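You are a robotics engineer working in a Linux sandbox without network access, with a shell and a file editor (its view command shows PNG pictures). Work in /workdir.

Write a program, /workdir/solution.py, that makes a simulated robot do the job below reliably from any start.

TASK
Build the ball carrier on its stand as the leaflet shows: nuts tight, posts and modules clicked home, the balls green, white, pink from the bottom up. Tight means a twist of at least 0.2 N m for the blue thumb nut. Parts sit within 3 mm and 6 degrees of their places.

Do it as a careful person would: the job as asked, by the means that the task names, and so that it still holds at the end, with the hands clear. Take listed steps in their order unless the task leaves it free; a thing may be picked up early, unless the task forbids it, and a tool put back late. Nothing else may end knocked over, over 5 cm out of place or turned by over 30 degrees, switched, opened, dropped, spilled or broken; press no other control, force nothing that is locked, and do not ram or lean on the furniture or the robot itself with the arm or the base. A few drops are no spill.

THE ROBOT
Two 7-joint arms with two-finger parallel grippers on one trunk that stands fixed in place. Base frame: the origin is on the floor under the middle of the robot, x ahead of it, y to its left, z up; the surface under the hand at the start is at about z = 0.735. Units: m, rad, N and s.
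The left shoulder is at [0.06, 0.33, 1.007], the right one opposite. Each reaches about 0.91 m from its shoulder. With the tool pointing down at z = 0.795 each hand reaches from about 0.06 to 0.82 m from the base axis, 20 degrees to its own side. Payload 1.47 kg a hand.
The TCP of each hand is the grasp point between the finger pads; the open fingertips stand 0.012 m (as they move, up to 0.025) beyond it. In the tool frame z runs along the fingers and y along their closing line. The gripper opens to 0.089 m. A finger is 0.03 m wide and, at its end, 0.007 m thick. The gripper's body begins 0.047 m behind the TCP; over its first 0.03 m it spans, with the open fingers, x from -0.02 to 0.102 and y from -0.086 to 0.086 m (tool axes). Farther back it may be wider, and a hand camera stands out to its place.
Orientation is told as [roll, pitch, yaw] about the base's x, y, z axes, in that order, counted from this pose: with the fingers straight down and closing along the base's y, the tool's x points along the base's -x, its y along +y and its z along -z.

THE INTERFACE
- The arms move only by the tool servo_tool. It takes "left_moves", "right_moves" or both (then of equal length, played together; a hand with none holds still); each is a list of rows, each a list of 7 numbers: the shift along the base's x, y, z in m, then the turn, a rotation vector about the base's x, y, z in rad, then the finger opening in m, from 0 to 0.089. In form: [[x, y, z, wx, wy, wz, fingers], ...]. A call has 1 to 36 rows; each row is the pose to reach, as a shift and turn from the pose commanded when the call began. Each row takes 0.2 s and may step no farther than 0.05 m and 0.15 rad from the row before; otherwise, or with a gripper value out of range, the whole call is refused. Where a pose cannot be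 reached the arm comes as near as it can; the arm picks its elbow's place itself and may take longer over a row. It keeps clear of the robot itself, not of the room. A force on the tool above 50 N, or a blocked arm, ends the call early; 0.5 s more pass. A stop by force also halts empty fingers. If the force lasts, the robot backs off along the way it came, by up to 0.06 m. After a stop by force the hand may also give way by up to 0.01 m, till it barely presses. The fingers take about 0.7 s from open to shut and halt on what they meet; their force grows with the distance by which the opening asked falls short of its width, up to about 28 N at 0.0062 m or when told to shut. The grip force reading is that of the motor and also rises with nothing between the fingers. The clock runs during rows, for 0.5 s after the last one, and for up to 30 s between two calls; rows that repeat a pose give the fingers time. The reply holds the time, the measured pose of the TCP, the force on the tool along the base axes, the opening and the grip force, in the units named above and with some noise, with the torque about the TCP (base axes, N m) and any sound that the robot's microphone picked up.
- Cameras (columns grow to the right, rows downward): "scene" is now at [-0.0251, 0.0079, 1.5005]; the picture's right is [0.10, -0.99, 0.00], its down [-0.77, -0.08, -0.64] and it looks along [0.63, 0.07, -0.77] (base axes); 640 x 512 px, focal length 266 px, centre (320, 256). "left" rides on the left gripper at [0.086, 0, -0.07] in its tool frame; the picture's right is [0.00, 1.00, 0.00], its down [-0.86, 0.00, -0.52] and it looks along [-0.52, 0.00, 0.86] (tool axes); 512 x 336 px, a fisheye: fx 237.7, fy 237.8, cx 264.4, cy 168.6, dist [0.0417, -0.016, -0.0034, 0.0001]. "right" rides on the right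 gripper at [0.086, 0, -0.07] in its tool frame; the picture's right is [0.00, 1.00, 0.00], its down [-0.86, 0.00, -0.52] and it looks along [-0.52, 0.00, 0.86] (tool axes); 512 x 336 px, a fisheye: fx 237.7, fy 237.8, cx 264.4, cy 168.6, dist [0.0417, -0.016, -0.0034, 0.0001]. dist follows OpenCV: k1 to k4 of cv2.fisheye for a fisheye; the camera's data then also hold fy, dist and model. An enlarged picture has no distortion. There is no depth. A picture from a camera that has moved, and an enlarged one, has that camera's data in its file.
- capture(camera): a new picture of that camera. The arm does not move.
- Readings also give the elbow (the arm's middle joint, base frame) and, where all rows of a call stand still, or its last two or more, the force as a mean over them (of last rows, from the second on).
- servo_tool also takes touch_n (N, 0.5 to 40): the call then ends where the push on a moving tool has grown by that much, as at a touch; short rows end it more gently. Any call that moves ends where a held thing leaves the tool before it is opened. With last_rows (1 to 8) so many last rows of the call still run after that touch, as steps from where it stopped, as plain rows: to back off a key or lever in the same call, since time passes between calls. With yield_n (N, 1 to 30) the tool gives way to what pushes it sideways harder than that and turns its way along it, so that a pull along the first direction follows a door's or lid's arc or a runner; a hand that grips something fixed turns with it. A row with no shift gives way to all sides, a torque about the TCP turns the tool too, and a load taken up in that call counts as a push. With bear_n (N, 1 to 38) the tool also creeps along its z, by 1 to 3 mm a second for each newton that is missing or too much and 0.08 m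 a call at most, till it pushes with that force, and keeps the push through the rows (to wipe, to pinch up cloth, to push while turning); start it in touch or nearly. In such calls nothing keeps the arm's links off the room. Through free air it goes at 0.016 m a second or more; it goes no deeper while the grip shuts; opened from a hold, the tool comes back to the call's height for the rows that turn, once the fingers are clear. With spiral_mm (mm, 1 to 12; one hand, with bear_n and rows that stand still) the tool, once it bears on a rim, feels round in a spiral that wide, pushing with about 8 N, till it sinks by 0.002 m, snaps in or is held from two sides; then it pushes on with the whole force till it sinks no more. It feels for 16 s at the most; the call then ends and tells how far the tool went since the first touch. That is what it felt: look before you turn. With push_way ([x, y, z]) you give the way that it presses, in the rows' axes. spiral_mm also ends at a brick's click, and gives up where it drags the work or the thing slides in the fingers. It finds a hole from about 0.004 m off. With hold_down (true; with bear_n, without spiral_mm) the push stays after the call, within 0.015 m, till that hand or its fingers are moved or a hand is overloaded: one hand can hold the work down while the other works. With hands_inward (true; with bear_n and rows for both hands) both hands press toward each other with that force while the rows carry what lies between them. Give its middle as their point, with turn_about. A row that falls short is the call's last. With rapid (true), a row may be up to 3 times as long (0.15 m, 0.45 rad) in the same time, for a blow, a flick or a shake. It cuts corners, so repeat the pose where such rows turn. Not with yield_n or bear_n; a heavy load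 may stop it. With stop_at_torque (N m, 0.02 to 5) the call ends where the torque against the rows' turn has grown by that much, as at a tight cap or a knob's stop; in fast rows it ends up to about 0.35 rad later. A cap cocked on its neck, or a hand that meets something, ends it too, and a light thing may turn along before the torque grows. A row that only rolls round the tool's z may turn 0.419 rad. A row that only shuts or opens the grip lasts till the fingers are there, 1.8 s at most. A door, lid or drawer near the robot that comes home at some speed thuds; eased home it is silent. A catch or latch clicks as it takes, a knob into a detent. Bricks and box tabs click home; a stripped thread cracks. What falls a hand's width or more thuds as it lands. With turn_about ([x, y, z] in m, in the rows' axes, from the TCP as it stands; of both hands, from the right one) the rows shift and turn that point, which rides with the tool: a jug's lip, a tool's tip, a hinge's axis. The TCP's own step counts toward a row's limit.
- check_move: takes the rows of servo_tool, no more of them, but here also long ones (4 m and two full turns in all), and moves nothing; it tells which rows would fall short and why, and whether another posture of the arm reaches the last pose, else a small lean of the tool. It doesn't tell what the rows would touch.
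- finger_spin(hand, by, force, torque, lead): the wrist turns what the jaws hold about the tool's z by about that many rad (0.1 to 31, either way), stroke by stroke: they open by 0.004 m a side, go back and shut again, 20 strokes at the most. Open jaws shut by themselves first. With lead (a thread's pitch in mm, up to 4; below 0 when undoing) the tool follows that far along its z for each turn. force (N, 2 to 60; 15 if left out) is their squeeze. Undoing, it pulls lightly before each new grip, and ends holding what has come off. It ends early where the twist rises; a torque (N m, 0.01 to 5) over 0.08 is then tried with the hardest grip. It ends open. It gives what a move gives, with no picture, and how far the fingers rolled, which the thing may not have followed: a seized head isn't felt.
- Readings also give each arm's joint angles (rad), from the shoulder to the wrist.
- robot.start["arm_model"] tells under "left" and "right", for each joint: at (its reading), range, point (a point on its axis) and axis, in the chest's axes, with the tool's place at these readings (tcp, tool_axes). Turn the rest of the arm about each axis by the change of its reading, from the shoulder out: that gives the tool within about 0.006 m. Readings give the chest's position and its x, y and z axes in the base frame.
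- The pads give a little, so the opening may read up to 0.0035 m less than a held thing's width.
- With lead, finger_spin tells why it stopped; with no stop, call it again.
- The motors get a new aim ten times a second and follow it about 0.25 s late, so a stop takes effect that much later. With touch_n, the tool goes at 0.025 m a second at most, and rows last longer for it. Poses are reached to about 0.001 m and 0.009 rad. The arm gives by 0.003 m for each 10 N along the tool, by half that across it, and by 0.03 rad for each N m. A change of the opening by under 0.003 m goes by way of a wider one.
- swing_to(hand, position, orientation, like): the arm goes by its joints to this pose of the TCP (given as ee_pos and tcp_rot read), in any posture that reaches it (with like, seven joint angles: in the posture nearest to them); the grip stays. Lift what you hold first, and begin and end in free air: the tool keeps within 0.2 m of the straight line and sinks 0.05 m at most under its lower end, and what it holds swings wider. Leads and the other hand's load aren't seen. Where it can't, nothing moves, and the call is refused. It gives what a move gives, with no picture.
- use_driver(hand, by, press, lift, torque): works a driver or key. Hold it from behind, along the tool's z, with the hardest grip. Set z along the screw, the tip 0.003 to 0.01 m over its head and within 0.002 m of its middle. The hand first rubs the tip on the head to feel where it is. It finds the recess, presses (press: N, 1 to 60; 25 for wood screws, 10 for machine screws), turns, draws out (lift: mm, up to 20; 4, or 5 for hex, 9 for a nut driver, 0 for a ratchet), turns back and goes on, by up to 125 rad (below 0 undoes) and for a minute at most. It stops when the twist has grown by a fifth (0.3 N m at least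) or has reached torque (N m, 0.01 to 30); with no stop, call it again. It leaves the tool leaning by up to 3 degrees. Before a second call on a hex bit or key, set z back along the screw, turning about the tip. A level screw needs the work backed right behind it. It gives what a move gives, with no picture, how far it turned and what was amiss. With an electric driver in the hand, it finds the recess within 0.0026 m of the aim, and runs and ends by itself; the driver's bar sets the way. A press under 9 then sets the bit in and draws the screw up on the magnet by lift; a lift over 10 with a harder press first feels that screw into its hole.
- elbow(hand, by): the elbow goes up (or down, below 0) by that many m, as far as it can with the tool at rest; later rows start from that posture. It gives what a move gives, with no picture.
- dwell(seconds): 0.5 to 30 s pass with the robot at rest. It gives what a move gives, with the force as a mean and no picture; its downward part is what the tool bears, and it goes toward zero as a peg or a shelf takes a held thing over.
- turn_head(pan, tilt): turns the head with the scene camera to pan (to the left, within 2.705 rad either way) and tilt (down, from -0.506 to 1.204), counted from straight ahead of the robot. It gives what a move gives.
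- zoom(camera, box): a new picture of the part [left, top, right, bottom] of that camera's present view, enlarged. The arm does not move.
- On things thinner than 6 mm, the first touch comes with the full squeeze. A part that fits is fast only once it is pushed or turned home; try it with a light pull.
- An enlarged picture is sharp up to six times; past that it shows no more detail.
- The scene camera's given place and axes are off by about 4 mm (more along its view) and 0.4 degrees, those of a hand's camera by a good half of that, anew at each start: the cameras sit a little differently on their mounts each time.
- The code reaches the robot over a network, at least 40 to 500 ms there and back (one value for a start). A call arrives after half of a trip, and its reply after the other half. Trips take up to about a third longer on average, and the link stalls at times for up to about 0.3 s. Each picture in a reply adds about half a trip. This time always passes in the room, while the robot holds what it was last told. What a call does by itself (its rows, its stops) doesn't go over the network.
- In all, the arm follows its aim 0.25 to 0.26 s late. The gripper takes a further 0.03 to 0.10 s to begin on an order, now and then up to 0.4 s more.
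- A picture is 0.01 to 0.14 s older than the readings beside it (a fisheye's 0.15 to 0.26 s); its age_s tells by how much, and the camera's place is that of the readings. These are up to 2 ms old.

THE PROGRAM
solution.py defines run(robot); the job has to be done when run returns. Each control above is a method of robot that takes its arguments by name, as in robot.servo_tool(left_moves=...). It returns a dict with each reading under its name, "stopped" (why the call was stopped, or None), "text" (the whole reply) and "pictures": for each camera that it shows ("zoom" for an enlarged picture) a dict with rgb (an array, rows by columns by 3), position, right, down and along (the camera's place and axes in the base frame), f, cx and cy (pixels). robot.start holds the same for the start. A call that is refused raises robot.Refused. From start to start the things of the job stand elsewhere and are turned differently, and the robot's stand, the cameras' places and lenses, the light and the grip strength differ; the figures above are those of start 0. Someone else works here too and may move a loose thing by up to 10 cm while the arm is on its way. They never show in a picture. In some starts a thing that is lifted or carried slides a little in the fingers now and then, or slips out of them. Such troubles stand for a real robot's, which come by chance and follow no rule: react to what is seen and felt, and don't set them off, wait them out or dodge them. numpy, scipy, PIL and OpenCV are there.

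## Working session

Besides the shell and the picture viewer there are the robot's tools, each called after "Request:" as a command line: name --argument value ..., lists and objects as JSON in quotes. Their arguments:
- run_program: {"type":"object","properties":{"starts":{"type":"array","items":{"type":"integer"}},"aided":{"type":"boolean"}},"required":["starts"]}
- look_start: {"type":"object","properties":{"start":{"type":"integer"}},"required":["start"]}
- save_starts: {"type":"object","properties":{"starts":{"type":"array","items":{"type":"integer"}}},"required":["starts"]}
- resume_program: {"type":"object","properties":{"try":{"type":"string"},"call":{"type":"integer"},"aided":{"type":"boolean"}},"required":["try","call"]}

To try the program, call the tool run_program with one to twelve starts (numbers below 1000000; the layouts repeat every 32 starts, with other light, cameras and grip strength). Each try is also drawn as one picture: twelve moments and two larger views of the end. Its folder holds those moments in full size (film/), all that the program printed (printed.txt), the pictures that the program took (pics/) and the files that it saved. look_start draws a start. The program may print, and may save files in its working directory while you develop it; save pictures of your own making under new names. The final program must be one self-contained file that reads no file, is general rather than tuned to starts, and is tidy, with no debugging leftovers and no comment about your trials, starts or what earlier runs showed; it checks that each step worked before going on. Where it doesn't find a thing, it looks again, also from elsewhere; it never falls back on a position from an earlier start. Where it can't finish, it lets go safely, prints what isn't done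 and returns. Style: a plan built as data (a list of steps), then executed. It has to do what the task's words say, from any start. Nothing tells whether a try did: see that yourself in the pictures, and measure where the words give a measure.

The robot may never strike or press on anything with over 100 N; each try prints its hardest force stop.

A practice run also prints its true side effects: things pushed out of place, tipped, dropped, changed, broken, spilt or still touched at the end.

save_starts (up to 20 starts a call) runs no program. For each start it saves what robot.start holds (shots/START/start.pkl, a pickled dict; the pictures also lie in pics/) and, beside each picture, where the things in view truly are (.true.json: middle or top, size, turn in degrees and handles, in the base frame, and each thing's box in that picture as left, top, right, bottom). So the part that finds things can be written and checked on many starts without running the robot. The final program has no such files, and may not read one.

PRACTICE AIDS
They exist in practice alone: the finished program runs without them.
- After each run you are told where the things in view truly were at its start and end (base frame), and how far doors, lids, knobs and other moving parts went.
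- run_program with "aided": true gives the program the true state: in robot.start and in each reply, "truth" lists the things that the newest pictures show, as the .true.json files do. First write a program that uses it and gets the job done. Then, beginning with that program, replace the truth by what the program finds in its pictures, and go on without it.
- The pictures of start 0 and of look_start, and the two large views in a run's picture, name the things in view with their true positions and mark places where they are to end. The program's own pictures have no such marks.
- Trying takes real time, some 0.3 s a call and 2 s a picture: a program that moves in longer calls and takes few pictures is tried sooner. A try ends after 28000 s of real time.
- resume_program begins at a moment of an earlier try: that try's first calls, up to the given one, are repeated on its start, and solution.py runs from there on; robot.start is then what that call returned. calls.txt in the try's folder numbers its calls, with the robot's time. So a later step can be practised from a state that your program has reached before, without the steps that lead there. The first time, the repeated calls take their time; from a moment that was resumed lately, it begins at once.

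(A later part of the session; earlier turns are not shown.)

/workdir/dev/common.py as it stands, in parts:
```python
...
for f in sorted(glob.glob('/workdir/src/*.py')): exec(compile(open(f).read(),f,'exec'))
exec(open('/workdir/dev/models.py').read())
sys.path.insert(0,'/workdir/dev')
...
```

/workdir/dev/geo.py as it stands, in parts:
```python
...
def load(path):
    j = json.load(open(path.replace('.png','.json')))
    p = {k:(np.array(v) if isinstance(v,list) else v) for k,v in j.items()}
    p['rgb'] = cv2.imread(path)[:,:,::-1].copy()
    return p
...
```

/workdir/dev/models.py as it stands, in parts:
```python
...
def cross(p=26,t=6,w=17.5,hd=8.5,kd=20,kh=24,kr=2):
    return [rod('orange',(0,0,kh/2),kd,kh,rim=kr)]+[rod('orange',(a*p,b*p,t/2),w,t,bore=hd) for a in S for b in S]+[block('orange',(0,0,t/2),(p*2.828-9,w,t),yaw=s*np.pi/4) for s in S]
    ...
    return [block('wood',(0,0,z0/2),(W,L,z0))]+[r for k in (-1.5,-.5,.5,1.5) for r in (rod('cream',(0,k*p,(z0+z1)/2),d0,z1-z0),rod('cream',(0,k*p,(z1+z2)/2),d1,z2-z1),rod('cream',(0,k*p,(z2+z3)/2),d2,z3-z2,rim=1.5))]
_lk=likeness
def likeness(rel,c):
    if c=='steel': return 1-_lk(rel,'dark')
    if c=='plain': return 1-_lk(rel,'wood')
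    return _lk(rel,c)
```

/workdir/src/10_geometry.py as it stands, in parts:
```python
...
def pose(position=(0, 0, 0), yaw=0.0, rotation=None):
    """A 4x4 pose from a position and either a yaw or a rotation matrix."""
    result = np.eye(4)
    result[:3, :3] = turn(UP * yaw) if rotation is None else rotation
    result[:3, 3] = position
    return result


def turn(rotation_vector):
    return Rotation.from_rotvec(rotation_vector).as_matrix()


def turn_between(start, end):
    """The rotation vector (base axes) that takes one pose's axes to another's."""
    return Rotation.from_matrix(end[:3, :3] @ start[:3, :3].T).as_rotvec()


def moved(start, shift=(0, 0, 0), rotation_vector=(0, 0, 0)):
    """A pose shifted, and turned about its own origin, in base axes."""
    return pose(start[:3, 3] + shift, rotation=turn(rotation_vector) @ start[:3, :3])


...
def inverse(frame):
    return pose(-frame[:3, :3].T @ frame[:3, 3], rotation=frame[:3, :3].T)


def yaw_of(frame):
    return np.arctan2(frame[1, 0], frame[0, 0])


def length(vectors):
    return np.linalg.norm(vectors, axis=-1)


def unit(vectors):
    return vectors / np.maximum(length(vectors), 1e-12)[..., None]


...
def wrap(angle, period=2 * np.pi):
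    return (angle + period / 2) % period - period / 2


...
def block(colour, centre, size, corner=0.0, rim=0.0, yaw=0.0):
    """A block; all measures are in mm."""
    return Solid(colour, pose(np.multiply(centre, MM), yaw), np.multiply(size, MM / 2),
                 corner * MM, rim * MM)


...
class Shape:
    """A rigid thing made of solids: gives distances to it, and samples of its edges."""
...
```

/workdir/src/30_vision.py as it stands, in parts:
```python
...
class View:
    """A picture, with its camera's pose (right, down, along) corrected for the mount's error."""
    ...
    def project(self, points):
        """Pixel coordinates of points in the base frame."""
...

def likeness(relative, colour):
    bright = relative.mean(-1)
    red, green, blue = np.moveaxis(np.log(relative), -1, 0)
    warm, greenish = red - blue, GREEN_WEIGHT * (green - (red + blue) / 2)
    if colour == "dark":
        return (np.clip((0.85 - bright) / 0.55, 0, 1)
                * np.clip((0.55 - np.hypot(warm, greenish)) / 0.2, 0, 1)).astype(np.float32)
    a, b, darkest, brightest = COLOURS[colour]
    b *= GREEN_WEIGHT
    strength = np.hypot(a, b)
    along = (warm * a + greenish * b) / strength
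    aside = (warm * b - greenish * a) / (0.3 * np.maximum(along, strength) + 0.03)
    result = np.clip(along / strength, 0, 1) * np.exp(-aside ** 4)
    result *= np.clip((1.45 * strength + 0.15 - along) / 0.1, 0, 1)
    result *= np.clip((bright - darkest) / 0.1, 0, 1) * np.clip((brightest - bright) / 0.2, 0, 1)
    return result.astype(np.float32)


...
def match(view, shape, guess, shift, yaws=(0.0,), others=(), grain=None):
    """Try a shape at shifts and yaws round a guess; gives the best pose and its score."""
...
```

View /tmp/m.png

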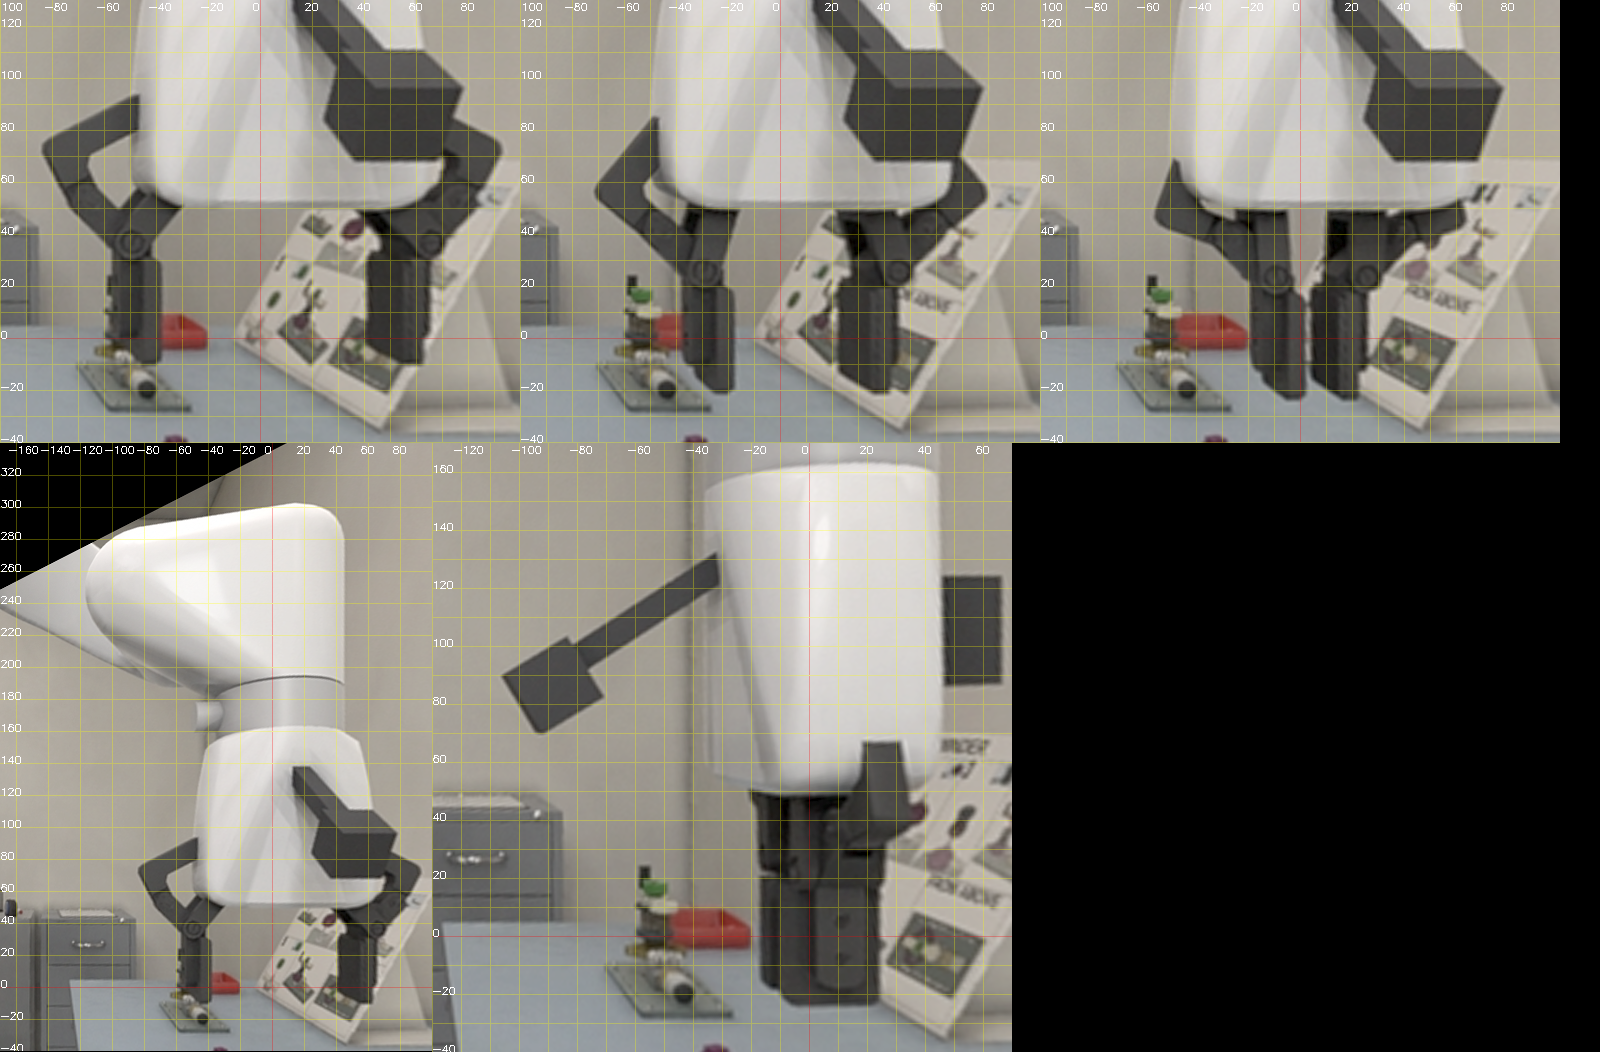

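```bash
cd /workdir; cat > src/20_parts.py <<'EOF'
# ------------------------------------------------------------------- parts
# Measures are in mm. Each frame has its origin under the part's middle; on the
# carrier, x runs from the bumper to the tail.

BOTH = (-1, 1)
SQUARE = [(a * 26, b * 26) for a in BOTH for b in BOTH]      # the rack's posts
RACK_X = -20
STUDS_X = (-70, 70)
AXLES_X = (-110, 110)


def ring_frame(colour, hole):
    return Shape([rod(colour, (0, 0, 5), 64.4, 10, bore=55)]
                 + [rod(colour, (x, y, 5), 18.5, 10, bore=hole) for x, y in SQUARE])


def ball(colour):
    return Shape([rod(colour, (0, 0, 26), 52, 52, rim=26)])


SHAPES = {
    "chassis": Shape(
        [block("purple", (-136, 0, 11), (12, 54, 17), 2, 2), block("dark", (0, 0, 2), (164, 38, 4)),
         rod("not dark", (30.5, 0, 4), 13, 0)]
        + [block("dark", (0, side * 23, 12), (260, 8, 24)) for side in BOTH]
        + [rod("dark", (x, 0, 11), 14, 22) for x in STUDS_X]
        + [rod("not dark", (x, 0, 33.8), 7.8, 23.6, rim=0.8) for x in STUDS_X], 3.5),
    "wheelset": Shape(
        [rod("cream", (0, 0, 27.5), 14, 34, "y"), rod("", (0, 0, 27.5), 6, 116, "y")]
        + [rod("dark", (0, side * 48, 27.5), diameter, width, "y")
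           for side in BOTH for diameter, width in ((55.6, 12), (51, 18.4))], 3),
    "deck": Shape(
        [block("grey", (0, 0, 5), (260, 54, 10), 4), block("grey", (RACK_X, 0, 5), (70, 70, 10), 4)]
        + [rod("dark", (x, side * 20, 10), 5.5, 0)
           for x in (-100, -90, -80, -70, -60, 60, 70, 80, 90) for side in BOTH]
        + [rod("dark", (RACK_X + x, y, 10), 9, 0) for x, y in SQUARE]
        + [rod("dark", (x, 0, 10), 9.3, 0) for x in STUDS_X]
        + [rod("dark", (x, side * y, 12.1), 6, 8.2, rim=1.5)
           for x, y in ((-116, 8), (38, 16), (110, 12)) for side in BOTH], 3.5),
    "nut": Shape([rod("blue", (0, 0, 7), 25.6, 14, rim=0.7), rod("brass", (0, 0, 14), 12, 0)], 1.2),
    "headlamp": Shape([block("red", (0, 0, 15), (21, 29.1, 30), 2, 2),
                       rod("not red", (-15, 0, 18), 19, 8, "x")], 1.6),
    "motor": Shape(
        [rod("white", (0, -7.3, 22.2), 23.8, 31.4, "y"), rod("brass", (0, 18.2, 22.2), 24.6, 19.6, "y"),
         rod("orange", (0, 47.3, 22.2), 23, 13.6, "y", rim=0.5), rod("", (0, 34, 22.2), 4, 14, "y"),
         rod("dark", (0, -25.3, 22.2), 20, 4.6, "y"), block("dark", (0, 0, 3.8), (23, 39, 7.6), 1, 1),
         block("", (0, 0, 10), (17, 35, 7))], 2),
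    "battery": Shape([block("yellow", (0, 0, 12), (34, 52, 24), 1.5, 1.5)]
                     + [rod("yellow", (0, side * 12, 25), 6, 10, rim=2) for side in BOTH], 2),
    "receiver": Shape([block("pale", (0, 0, 11), (34, 48, 22), 1.5, 1.5),
                       block("teal", (0, 0, 22), (24, 16, 0))], 2),
    "post": Shape([rod("", (0, 0, -4), 8, 9), rod("cream", (0, 0, 35), 15.2, 70),
                   rod("cream", (0, 0, 111), 11.8, 82), rod("cream", (0, 0, 163.5), 7.1, 23, rim=1.5)], 3),
    "teal frame": ring_frame("teal", 13.4),
    "purple frame": ring_frame("purple", 8.2),
    "green ball": ball("green"),
    "white ball": ball("white"),
    "pink ball": ball("pink"),
    "cross": Shape([rod("orange", (0, 0, 12), 17.7, 24, rim=2)]
                   + [rod("orange", (x, y, 3), 17.6, 6, bore=8.3) for x, y in SQUARE]
                   + [block("orange", (0, 0, 3), (65, 17.6, 6), yaw=side * np.pi / 4) for side in BOTH]),
    "stand": Shape([block("wood", (0, 0, 2), (150, 64, 4)), block("wood", (0, 0, 11), (110, 56, 22)),
                    rod("not wood", (-30, 0, 26.4), 7, 8.8, rim=1),
                    rod("not wood", (30, 0, 26.4), 13.2, 8.8, rim=1)]
                   + [rod("not wood", (a * 66, b * 20, 5), 7.2, 0) for a in BOTH for b in BOTH], 3),
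    "post holder": Shape([block("wood", (0, 0, 7.5), (190, 30, 15))], 3),
    "ball tray": Shape([block("wood", (0, 0, 4), (230, 46, 8))], 4),
    "wheel tray": Shape([block("wood", (0, 0, 2), (156, 126, 4))]
                        + [block("wood", (x, side * 48, 6), (6, 24, 4))
                           for x in (-60, -22, 22, 60) for side in BOTH], 4),
    "gear": Shape([rod("purple", (0, 0, 5), 62, 10), rod("purple", (0, 0, 13), 22, 26)], 3),
}
EOF
cat > src/40_arm.py <<'EOF'
# -------------------------------------------------------------------- arms

POINTING_DOWN = np.diag([-1.0, 1.0, -1.0])
CAMERA = pose([0.086, 0.0, -0.07], rotation=np.array(
    [[0.0, -0.8557, -0.5174], [1.0, 0.0, 0.0], [0.0, -0.5174, 0.8557]]))
OPEN = 0.089
UPPER_ARM, FOREARM = 0.2977, 0.3512
WRIST_BACK, WRIST_ASIDE = 0.247, 0.076      # the wrist's pivot, from the TCP
FOREARM_KINK = 0.2225                       # between the forearm and its rolling axis


def tip_reach(opening):
    """How far the fingertips stand beyond the TCP."""
    return float(np.interp(opening, [0.0, 0.014, 0.034, 0.054, 0.07, 0.089],
                           [0.0245, 0.0252, 0.0248, 0.0223, 0.0188, 0.0125]))


def tool_axes(yaw, lean=(0, 0, 0)):
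    """The axes of a tool that points down at this yaw and is then leant by a rotation vector."""
    return turn(lean) @ turn(UP * yaw) @ POINTING_DOWN


def yaw_and_lean(tool):
    axis = np.cross(-UP, tool[:3, 2])
    lean = unit(axis) * np.arctan2(length(axis), -tool[2, 2])
    return yaw_of(turn(-lean) @ tool[:3, :3] @ POINTING_DOWN), lean


def backed(tool, distance):
    """The tool drawn back along its own axis."""
    return moved(tool, -distance * tool[:3, 2])


def glide(start, end, step=0.04, angle=0.12):
    """Poses on the straight, shortest way from start (left out) to end."""
    shift, twist = end[:3, 3] - start[:3, 3], turn_between(start, end)
    count = int(max(length(shift) / step, length(twist) / angle)) + 1
    return [moved(start, shift * k / count, twist * k / count) for k in range(1, count + 1)]


@dataclass
class Posture:
    elbow: np.ndarray
    wrist: np.ndarray
    slack: float        # how much farther the arm could stretch
    bend: float         # between forearm and tool; the wrist is singular at 0
    roll: float         # of the last joint; it ends just short of 0 and of a full turn

    def workable(self, slack=0.006, roll=0.2):
        return (self.slack > slack and self.slack < 0.47 and 0.22 < self.bend < 2.4
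                and roll < self.roll < 2 * np.pi - roll)


class Arm:
    """One arm with its gripper and camera."""

    def __init__(self, link, side):
        self.link, self.side = link, side
        self.sign = 1 if side == "left" else -1
        self.shoulder = np.array([0.06, self.sign * 0.33, 1.007])
        self.aim = self.tool
        self.opening = OPEN
        self.mount = np.eye(4)
        self.bench = View(link.robot.start["pictures"][side]).bench
        self.lens = link.robot.start["pictures"][side]

    def reading(self, name):
        return np.array(self.link.readings[f"{self.side}_{name}"])

    @property
    def tool(self):
        axes = Rotation.from_euler("xyz", self.reading("tcp_rot")).as_matrix() @ POINTING_DOWN
        return pose(self.reading("ee_pos"), rotation=axes)

    @property
    def width(self):
        return float(self.reading("gripper_width"))

    def bearing(self, point):
        return np.arctan2(*(point - self.shoulder)[1::-1])

    def posture(self, tool):
        """How the arm stands, elbow up, with the tool at that pose."""
        axis = tool[:3, 2]
        forearm = unit(self.shoulder - tool[:3, 3]) * [1, 1, 0]
        for _ in range(4):
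            aside = unit(forearm - axis * (forearm @ axis))
            wrist = tool[:3, 3] - WRIST_BACK * axis + WRIST_ASIDE * aside
            span = length(self.shoulder - wrist)
            inward = (self.shoulder - wrist) / span
            upward = unit(UP - inward * inward[2])
            rise = np.arccos(np.clip((span ** 2 + FOREARM ** 2 - UPPER_ARM ** 2) / (2 * span * FOREARM), -1, 1))
            forearm = inward * np.cos(rise + FOREARM_KINK) + upward * np.sin(rise + FOREARM_KINK)
        elbow = wrist + FOREARM * (inward * np.cos(rise) + upward * np.sin(rise))
        bend = np.arccos(np.clip(-forearm @ axis, -1, 1))
        if np.cross(forearm, axis) @ np.cross(inward, upward) > 0:
            bend = -bend
        roll = np.arctan2(aside @ tool[:3, 1], aside @ tool[:3, 0]) % (2 * np.pi)
        return Posture(elbow, wrist, UPPER_ARM + FOREARM - span, bend, roll)

    def sweep(self, start, end, roll=None):
        """Poses from start (left out) to end that turn the wrist the way its end stops allow."""
        (yaw0, lean0), (yaw1, lean1) = yaw_and_lean(start), yaw_and_lean(end)
        roll = self.posture(start).roll if roll is None else roll
        expected = (self.posture(end).roll - roll + self.bearing(end[:3, 3]) - self.bearing(start[:3, 3]))
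        twist = expected + wrap(yaw1 - yaw0 - expected)
        shift = end[:3, 3] - start[:3, 3]
        count = int(max(length(shift) / 0.035, (abs(twist) + length(lean1 - lean0)) / 0.13)) + 1
        return [pose(start[:3, 3] + shift * t, rotation=tool_axes(yaw0 + twist * t, lean0 + (lean1 - lean0) * t))
                for t in np.arange(1, count + 1) / count]

    @property
    def roll(self):
        return np.pi + self.sign * self.reading("joint angles")[6]

    def follow(self, poses, still=0, **options):
        """Lead the tool through the poses. Gives None, or why it stopped short."""
        poses = list(poses) + [poses[-1]] * still
        while poses:
            rows = []
            for target in poses[:36]:
                twist = turn_between(self.aim, target)
                if rows and length(twist) > 2.9:
                    break
                rows.append([*map(float, target[:3, 3] - self.aim[:3, 3]), *map(float, twist), self.opening])
            reply = self.link.call("servo_tool", **{f"{self.side}_moves": rows}, **options)
            trouble = reply["stopped"] or ("out of reach" if "out of reach" in reply["text"] else None)
            self.aim = self.tool if trouble or "bear_n" in options else poses[len(rows) - 1]
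            if trouble:
                return trouble
            poses = poses[len(rows):]
        return None

    def slide(self, target, step=0.03, still=0, **options):
        return self.follow(glide(self.aim, target, step), still, **options)

    def settle(self, target, within=0.6 * MM, lever=0.03, tries=5):
        """Nudge the tool till its readings say that it stands at the target."""
        for _ in range(tries):
            off = length(target[:2, 3] - self.tool[:2, 3]) + lever * length(turn_between(self.tool, target))
            if off < within and abs(target[2, 3] - self.tool[2, 3]) < 2 * within:
                break
            self.aim = self.tool
            self.slide(target, still=2)
        self.aim = target

    def set_fingers(self, opening, rows=1):
        self.opening = float(np.clip(opening, 0.0, OPEN))
        return self.follow([self.aim] * rows)

    def look(self, points, border=8):
        """An enlarged view of the points through this arm's camera."""
        camera = self.tool @ CAMERA
        lens = dict(self.lens, position=camera[:3, 3], right=camera[:3, 0], down=camera[:3, 1], along=camera[:3, 2])
        pixels = View(lens, bench=self.bench).project(points)
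        view = View(self.link.zoom(self.side, pixels, border, self.lens), self.mount, self.bench)
        view.tool = view.given @ inverse(CAMERA)
        return view


class Link:
    """The robot's controls, with the newest readings and sounds."""

    def __init__(self, robot):
        self.robot = robot
        self.readings = robot.start

    def call(self, control, **arguments):
        reply = getattr(self.robot, control)(**arguments)
        if "left_ee_pos" in reply:
            self.readings = reply
        return reply

    def zoom(self, camera, pixels, border, lens):
        """An enlarged picture of the box round these pixels."""
        size = np.array(lens["rgb"].shape[1::-1])
        middle = np.clip((pixels.min(0) + pixels.max(0)) / 2, 24, size - 24)
        half = np.maximum((pixels.max(0) - pixels.min(0)) / 2 + border, 40)
        box = [*np.maximum(middle - half, 0), *np.minimum(middle + half, size)]
        return self.call("zoom", camera=camera, box=[int(v) for v in box])["pictures"]["zoom"]
EOF
python - <<'EOF'
import re
s=open('/workdir/src/30_vision.py').read()
s=s.replace('''def likeness(relative, colour):
''','''def likeness(relative, colour):
    if colour.startswith("not "):
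        return 1 - likeness(relative, colour[4:])
''')
open('/workdir/src/30_vision.py','w').write(s)
s=open('/workdir/dev/models.py').read()
s=s[:s.index('_lk=likeness')].replace("'steel'","'not dark'").replace("'plain'","'not wood'")
open('/workdir/dev/models.py','w').write(s)
EOF
cat > dev/t4.py <<'EOF'
exec(open('dev/common.py').read())
import re
class R: start=pickle.load(open('shots/0/start.pkl','rb'))
lk=Link(R); A={h:Arm(lk,h) for h in ('left','right')}
for f in ('runs/007_start8/printed.txt','runs/005_start0/printed.txt'):
  for l in open(f).readlines()[::4]:
    m=re.match(r' t \S+ (\w+) (\[.*?\]) (\[.*?\]).* q (\[.*?\])',l)
    if m:
        h=m[1]; lk.readings={h+'_ee_pos':eval(m[2]),h+'_tcp_rot':eval(m[3]),h+'_joint angles':eval(m[4])}; a=A[h]; p=a.posture(a.tool); q=eval(m[4])
        print(h,m[2],m[3],'slack %.3f bend %.2f/%.2f roll %.2f/%.2f q3 %.2f q4 %.2f'%(p.slack,p.bend,q[5],p.roll,a.roll,q[2],q[3]))
EOF
python dev/t4.py
```

```text
right [0.3494, -0.45, 1.0492] [0.001, 0.002, -0.602] slack 0.274 bend 1.39/1.43 roll 6.08/5.82 q3 -0.42 q4 2.31
left [0.4278, 0.046, 0.9174] [-0.003, 0.0, -1.571] slack 0.229 bend 0.96/0.96 roll 5.37/5.36 q3 -0.29 q4 2.14
left [0.4033, 0.4683, 0.857] [0.0, 0.002, 1.046] slack 0.339 bend 0.74/0.75 roll 0.66/0.80 q3 -0.69 q4 2.56
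left [0.3728, 0.2503, 0.8253] [0.002, -0.006, 2.269] slack 0.392 bend 0.63/0.63 roll 2.52/2.54 q3 -0.08 q4 2.75
left [0.3753, 0.4581, 0.8333] [-0.004, 0.0, -2.442] slack 0.374 bend 0.66/0.66 roll 3.46/3.52 q3 -0.23 q4 2.68
left [0.3312, 0.0777, 0.8552] [0.002, 0.0, 0.7] slack 0.339 bend 0.74/0.74 roll 1.45/1.47 q3 -0.14 q4 2.56
left [0.5336, 0.2721, 0.8407] [-0.002, -0.002, 0.171] slack 0.240 bend 0.75/0.75 roll 0.29/0.27 q3 -0.11 q4 2.19
left [0.4271, 0.1697, 0.85] [-0.004, 0.002, 0.002] slack 0.312 bend 0.73/0.73 roll 0.41/0.41 q3 0.00 q4 2.46
left [0.3491, 0.4992, 1.0496] [0.002, -0.001, 0.902] slack 0.260 bend 1.37/1.38 roll 0.37/0.50 q3 -0.25 q4 2.27
right [0.4271, 0.0408, 0.9171] [0.002, 0.005, 1.565] slack 0.175 bend 1.01/1.02 roll 0.77/0.83 q3 -0.30 q4 1.91
right [0.3304, -0.122, 0.85] [-0.002, -0.002, -0.174] slack 0.369 bend 0.72/0.72 roll 5.45/5.40 q3 -0.19 q4 2.66
right [0.4587, -0.0278, 0.9417] [-0.002, 0.002, -0.696] slack 0.187 bend 1.06/1.05 roll 4.94/4.95 q3 -0.07 q4 1.96
right [0.3005, -0.3984, 1.0499] [0.001, -0.003, 0.002] slack 0.311 bend 1.48/1.78 roll 0.28/5.78 q3 -0.63 q4 2.40
left [0.567, 0.0122, 0.8453] [0.002, 0.546, 0.0] slack 0.000 bend 1.96/1.98 roll 0.49/0.56 q3 0.35 q4 0.35
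left [0.4689, -0.0545, 0.8435] [-0.007, 0.548, -0.004] slack 0.051 bend 1.58/1.54 roll 0.54/0.78 q3 0.62 q4 1.21
```

```bash
cd /workdir && ls -la . src dev runs && wc -l src/*.py dev/*.py
```

```text
.:
total 44
drwxr-xr-x  8 agent agent 4096 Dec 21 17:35 .
drwxr-xr-x 22 root  root  4096 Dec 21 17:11 ..
drwxr-xr-x  2 agent agent 4096 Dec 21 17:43 dev
drwxr-xr-x  2 agent agent 4096 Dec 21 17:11 pics
drwxr-xr-x  8 agent agent 4096 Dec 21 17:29 runs
drwxr-xr-x 22 agent agent 4096 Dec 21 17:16 shots
-rw-r--r--  1 agent agent 6279 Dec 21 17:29 solution.py
drwxr-xr-x  2 agent agent 4096 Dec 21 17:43 src
drwxr-xr-x  3 agent agent 4096 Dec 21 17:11 start0

dev:
total 60
drwxr-xr-x 2 agent agent 4096 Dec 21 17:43 .
drwxr-xr-x 8 agent agent 4096 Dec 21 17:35 ..
-rw-r--r-- 1 agent agent 2772 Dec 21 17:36 common.py
-rw-r--r-- 1 agent agent 1721 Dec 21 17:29 e1.py
-rw-r--r-- 1 agent agent  849 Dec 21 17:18 geo.py
-rw-r--r-- 1 agent agent  440 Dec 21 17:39 m8.pkl
-rw-r--r-- 1 agent agent 3475 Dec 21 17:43 models.py
-rw-r--r-- 1 agent agent  624 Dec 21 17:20 mont.py
-rw-r--r-- 1 agent agent 1632 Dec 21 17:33 orth.py
-rw-r--r-- 1 agent agent  862 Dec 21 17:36 t1.py
-rw-r--r-- 1 agent agent 2115 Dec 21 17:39 t2.py
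-rw-r--r-- 1 agent agent  512 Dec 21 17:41 t3.py
-rw-r--r-- 1 agent agent  626 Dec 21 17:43 t4.py
-rw-r--r-- 1 agent agent 2574 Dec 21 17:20 xlib.py
-rw-r--r-- 1 agent agent 1984 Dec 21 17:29 xlib2.py

runs:
total 32
drwxr-xr-x 8 agent agent 4096 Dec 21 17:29 .
drwxr-xr-x 8 agent agent 4096 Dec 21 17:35 ..
drwxr-xr-x 3 agent agent 4096 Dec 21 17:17 002_start1
drwxr-xr-x 4 agent agent 4096 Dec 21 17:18 003_start0
drwxr-xr-x 4 agent agent 4096 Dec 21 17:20 004_start0
drwxr-xr-x 4 agent agent 4096 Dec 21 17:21 005_start0
drwxr-xr-x 4 agent agent 4096 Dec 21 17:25 006_start0
drwxr-xr-x 4 agent agent 4096 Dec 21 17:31 007_start8

src:
total 44
drwxr-xr-x 2 agent agent  4096 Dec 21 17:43 .
drwxr-xr-x 8 agent agent  4096 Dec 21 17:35 ..
-rw-r--r-- 1 agent agent  7619 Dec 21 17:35 10_geometry.py
-rw-r--r-- 1 agent agent  4166 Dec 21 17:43 20_parts.py
-rw-r--r-- 1 agent agent 12094 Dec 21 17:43 30_vision.py
-rw-r--r-- 1 agent agent  8002 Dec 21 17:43 40_arm.py
  191 src/10_geometry.py
   72 src/20_parts.py
  225 src/30_vision.py
  180 src/40_arm.py
   39 dev/common.py
   28 dev/e1.py
   21 dev/geo.py
   33 dev/models.py
    9 dev/mont.py
   30 dev/orth.py
   14 dev/t1.py
   30 dev/t2.py
   11 dev/t3.py
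   10 dev/t4.py
   50 dev/xlib.py
   39 dev/xlib2.py
  982 total
```

```bash
cd /workdir && cat src/10_geometry.py src/20_parts.py
```

```text
from dataclasses import dataclass

import cv2
import numpy as np
from scipy.spatial.transform import Rotation

MM = 0.001
TABLE_Z = 0.735
UP = np.array([0.0, 0.0, 1.0])


# ---------------------------------------------------------------- geometry

def pose(position=(0, 0, 0), yaw=0.0, rotation=None):
    """A 4x4 pose from a position and either a yaw or a rotation matrix."""
    result = np.eye(4)
    result[:3, :3] = turn(UP * yaw) if rotation is None else rotation
    result[:3, 3] = position
    return result


def turn(rotation_vector):
    return Rotation.from_rotvec(rotation_vector).as_matrix()


def turn_between(start, end):
    """The rotation vector (base axes) that takes one pose's axes to another's."""
    return Rotation.from_matrix(end[:3, :3] @ start[:3, :3].T).as_rotvec()


def moved(start, shift=(0, 0, 0), rotation_vector=(0, 0, 0)):
    """A pose shifted, and turned about its own origin, in base axes."""
    return pose(start[:3, 3] + shift, rotation=turn(rotation_vector) @ start[:3, :3])


def apply(frame, points):
    return np.asarray(points) @ frame[:3, :3].T + frame[:3, 3]


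def inverse(frame):
    return pose(-frame[:3, :3].T @ frame[:3, 3], rotation=frame[:3, :3].T)


def yaw_of(frame):
    return np.arctan2(frame[1, 0], frame[0, 0])


def length(vectors):
    return np.linalg.norm(vectors, axis=-1)


def unit(vectors):
    return vectors / np.maximum(length(vectors), 1e-12)[..., None]


def dot(a, b):
    return np.sum(a * b, axis=-1)


def wrap(angle, period=2 * np.pi):
    return (angle + period / 2) % period - period / 2


# ------------------------------------------------------------------ shapes

AXES = {"z": np.eye(3), "y": turn([-np.pi / 2, 0, 0]), "x": turn([0, np.pi / 2, 0])}


@dataclass
class Solid:
    """A block with rounded corners and rims. Rods, rings and balls are special cases.

    One without thickness is a mark: a patch of colour on a face. One without a
    colour hides things and is in the way, but its outline is not looked for.
    """
    colour: str
    frame: np.ndarray
    half: np.ndarray
    corner: float = 0.0
    rim: float = 0.0
    bore: float = 0.0


def block(colour, centre, size, corner=0.0, rim=0.0, yaw=0.0):
    """A block; all measures are in mm."""
    return Solid(colour, pose(np.multiply(centre, MM), yaw), np.multiply(size, MM / 2),
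                 corner * MM, rim * MM)


def rod(colour, centre, diameter, height, axis="z", rim=0.0, bore=0.0):
    """A cylinder or ring; all measures are in mm."""
    return Solid(colour, pose(np.multiply(centre, MM), rotation=AXES[axis]),
                 np.multiply([diameter, diameter, height], MM / 2),
                 diameter * MM / 2, rim * MM, bore * MM / 2)


def contour(half_x, half_y, corner, pitch):
    """Points and outward normals round a rounded rectangle."""
    points, normals = [], []
    inner = np.array([half_x - corner, half_y - corner, 0.0])
    for quarter in range(4):
        out, ahead = turn(UP * quarter * np.pi / 2).T[:2]
        side = abs(inner @ ahead)
        for t in spread(2 * side, pitch):
            points.append(out * (abs(inner @ out) + corner) + ahead * side * t)
            normals.append(out)
        for t in spread(corner * np.pi / 2, pitch, 3 * (corner > 2 * MM)):
            normal = turn(UP * (t + 1) * np.pi / 4) @ out
            points.append(inner * np.sign(np.round(out + ahead)) + normal * corner)
            normals.append(normal)
    return np.reshape(points, (-1, 3)), np.reshape(normals, (-1, 3))


def spread(span, pitch, least=0):
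    """Evenly spaced values in (-1, 1), one for each pitch of the span."""
    count = max(least, int(span / pitch + 0.47))
    return (2 * np.arange(count) + 1) / max(count, 1) - 1


def solid_edges(solid, pitch):
    """Samples on a solid's edges: core point, tangent, both faces' normals, rounding."""
    a, b, h = solid.half
    rims = [(*contour(a, b, solid.corner, pitch), solid.rim)]
    if solid.bore:
        points, normals = contour(solid.bore, solid.bore, solid.bore, pitch)
        rims.append((points, -normals, 0.0))
    edges = []
    for points, normals, rounding in rims:
        for side in (1, -1) if h else (1,):
            for point, normal in zip(points, normals):
                core = point - rounding * normal + UP * side * (h - rounding)
                edges.append((core, np.cross(UP, normal), UP * side, normal, rounding))
    for sx, sy in ((1, 1), (1, -1), (-1, 1), (-1, -1)):
        for t in spread(2 * (h - solid.rim), pitch):
            core = [sx * (a - solid.corner), sy * (b - solid.corner), t * (h - solid.rim)]
            edges.append((core, UP, [sx, 0, 0], [0, sy, 0], solid.corner))
    axes = solid.frame[:3, :3]
    return [(apply(solid.frame, core), axes @ tangent, axes @ first, axes @ second,
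             rounding, solid.colour, h == 0) for core, tangent, first, second, rounding in edges]


class Shape:
    """A rigid thing made of solids: gives distances to it, and samples of its edges."""

    def __init__(self, solids, pitch=2.5):
        self.solids = [s for s in solids if s.half[2] > 0]
        self.frames = np.array([inverse(s.frame) for s in self.solids])
        self.halves = np.array([s.half for s in self.solids])
        self.corners, self.rims, self.bores = np.array(
            [(s.corner, s.rim, s.bore) for s in self.solids]).T
        self.solid_colours = np.array([s.colour for s in self.solids])
        signs = np.array(np.meshgrid(*[(-1, 1)] * 3)).reshape(3, -1).T
        self.hull = np.vstack([apply(s.frame, signs * s.half) for s in self.solids])
        self.low, self.high = self.hull.min(0), self.hull.max(0)
        self.middle = (self.low + self.high) / 2
        self.radius = length(self.hull - self.middle).max()
        edges = [e for s in solids if s.colour for e in solid_edges(s, pitch * MM)]
        self.edges = [np.array(column) for column in zip(*edges)]

    def distances(self, points):
        """Signed distance from each point (shape frame) to each solid."""
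        local = np.tensordot(points, self.frames[:, :3, :3], (-1, -1)) + self.frames[:, :3, 3]
        x = np.abs(local[..., 0]) - self.halves[:, 0] + self.corners
        y = np.abs(local[..., 1]) - self.halves[:, 1] + self.corners
        flat = quadrant_distance(x, y) - self.corners
        if self.bores.any():
            inside = self.bores - np.hypot(local[..., 0], local[..., 1])
            flat = np.where(self.bores > 0, np.maximum(flat, inside), flat)
        z = np.abs(local[..., 2]) - self.halves[:, 2]
        return quadrant_distance(flat + self.rims, z + self.rims) - self.rims

    def struck(self, frame, starts, directions):
        """For each ray the index of the solid that it meets first, or -1."""
        starts = apply(inverse(frame), starts)
        directions = directions @ frame[:3, :3]
        nearest = dot(self.middle - starts, directions)
        miss = length(starts + nearest[:, None] * directions - self.middle)
        along = np.maximum(nearest - self.radius, 0.0)
        result = np.full(len(starts), -1)
        live = np.flatnonzero((miss < self.radius) & (nearest > -self.radius))
        while len(live):
            gaps = self.distances(starts[live] + along[live, None] * directions[live])
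            gap = gaps.min(1)
            result[live[gap < 0]] = gaps.argmin(1)[gap < 0]
            along[live] += np.maximum(gap, 2 * MM)
            live = live[(gap >= 0) & (along[live] < nearest[live] + self.radius)]
        return result


def quadrant_distance(x, y):
    return np.hypot(np.maximum(x, 0), np.maximum(y, 0)) + np.minimum(np.maximum(x, y), 0)
# ------------------------------------------------------------------- parts
# Measures are in mm. Each frame has its origin under the part's middle; on the
# carrier, x runs from the bumper to the tail.

BOTH = (-1, 1)
SQUARE = [(a * 26, b * 26) for a in BOTH for b in BOTH]      # the rack's posts
RACK_X = -20
STUDS_X = (-70, 70)
AXLES_X = (-110, 110)


def ring_frame(colour, hole):
    return Shape([rod(colour, (0, 0, 5), 64.4, 10, bore=55)]
                 + [rod(colour, (x, y, 5), 18.5, 10, bore=hole) for x, y in SQUARE])


def ball(colour):
    return Shape([rod(colour, (0, 0, 26), 52, 52, rim=26)])


SHAPES = {
    "chassis": Shape(
        [block("purple", (-136, 0, 11), (12, 54, 17), 2, 2), block("dark", (0, 0, 2), (164, 38, 4)),
         rod("not dark", (30.5, 0, 4), 13, 0)]
        + [block("dark", (0, side * 23, 12), (260, 8, 24)) for side in BOTH]
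        + [rod("dark", (x, 0, 11), 14, 22) for x in STUDS_X]
        + [rod("not dark", (x, 0, 33.8), 7.8, 23.6, rim=0.8) for x in STUDS_X], 3.5),
    "wheelset": Shape(
        [rod("cream", (0, 0, 27.5), 14, 34, "y"), rod("", (0, 0, 27.5), 6, 116, "y")]
        + [rod("dark", (0, side * 48, 27.5), diameter, width, "y")
           for side in BOTH for diameter, width in ((55.6, 12), (51, 18.4))], 3),
    "deck": Shape(
        [block("grey", (0, 0, 5), (260, 54, 10), 4), block("grey", (RACK_X, 0, 5), (70, 70, 10), 4)]
        + [rod("dark", (x, side * 20, 10), 5.5, 0)
           for x in (-100, -90, -80, -70, -60, 60, 70, 80, 90) for side in BOTH]
        + [rod("dark", (RACK_X + x, y, 10), 9, 0) for x, y in SQUARE]
        + [rod("dark", (x, 0, 10), 9.3, 0) for x in STUDS_X]
        + [rod("dark", (x, side * y, 12.1), 6, 8.2, rim=1.5)
           for x, y in ((-116, 8), (38, 16), (110, 12)) for side in BOTH], 3.5),
    "nut": Shape([rod("blue", (0, 0, 7), 25.6, 14, rim=0.7), rod("brass", (0, 0, 14), 12, 0)], 1.2),
    "headlamp": Shape([block("red", (0, 0, 15), (21, 29.1, 30), 2, 2),
                       rod("not red", (-15, 0, 18), 19, 8, "x")], 1.6),
    "motor": Shape(
        [rod("white", (0, -7.3, 22.2), 23.8, 31.4, "y"), rod("brass", (0, 18.2, 22.2), 24.6, 19.6, "y"),
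         rod("orange", (0, 47.3, 22.2), 23, 13.6, "y", rim=0.5), rod("", (0, 34, 22.2), 4, 14, "y"),
         rod("dark", (0, -25.3, 22.2), 20, 4.6, "y"), block("dark", (0, 0, 3.8), (23, 39, 7.6), 1, 1),
         block("", (0, 0, 10), (17, 35, 7))], 2),
    "battery": Shape([block("yellow", (0, 0, 12), (34, 52, 24), 1.5, 1.5)]
                     + [rod("yellow", (0, side * 12, 25), 6, 10, rim=2) for side in BOTH], 2),
    "receiver": Shape([block("pale", (0, 0, 11), (34, 48, 22), 1.5, 1.5),
                       block("teal", (0, 0, 22), (24, 16, 0))], 2),
    "post": Shape([rod("", (0, 0, -4), 8, 9), rod("cream", (0, 0, 35), 15.2, 70),
                   rod("cream", (0, 0, 111), 11.8, 82), rod("cream", (0, 0, 163.5), 7.1, 23, rim=1.5)], 3),
    "teal frame": ring_frame("teal", 13.4),
    "purple frame": ring_frame("purple", 8.2),
    "green ball": ball("green"),
    "white ball": ball("white"),
    "pink ball": ball("pink"),
    "cross": Shape([rod("orange", (0, 0, 12), 17.7, 24, rim=2)]
                   + [rod("orange", (x, y, 3), 17.6, 6, bore=8.3) for x, y in SQUARE]
                   + [block("orange", (0, 0, 3), (65, 17.6, 6), yaw=side * np.pi / 4) for side in BOTH]),
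    "stand": Shape([block("wood", (0, 0, 2), (150, 64, 4)), block("wood", (0, 0, 11), (110, 56, 22)),
                    rod("not wood", (-30, 0, 26.4), 7, 8.8, rim=1),
                    rod("not wood", (30, 0, 26.4), 13.2, 8.8, rim=1)]
                   + [rod("not wood", (a * 66, b * 20, 5), 7.2, 0) for a in BOTH for b in BOTH], 3),
    "post holder": Shape([block("wood", (0, 0, 7.5), (190, 30, 15))], 3),
    "ball tray": Shape([block("wood", (0, 0, 4), (230, 46, 8))], 4),
    "wheel tray": Shape([block("wood", (0, 0, 2), (156, 126, 4))]
                        + [block("wood", (x, side * 48, 6), (6, 24, 4))
                           for x in (-60, -22, 22, 60) for side in BOTH], 4),
    "gear": Shape([rod("purple", (0, 0, 5), 62, 10), rod("purple", (0, 0, 13), 22, 26)], 3),
}
```

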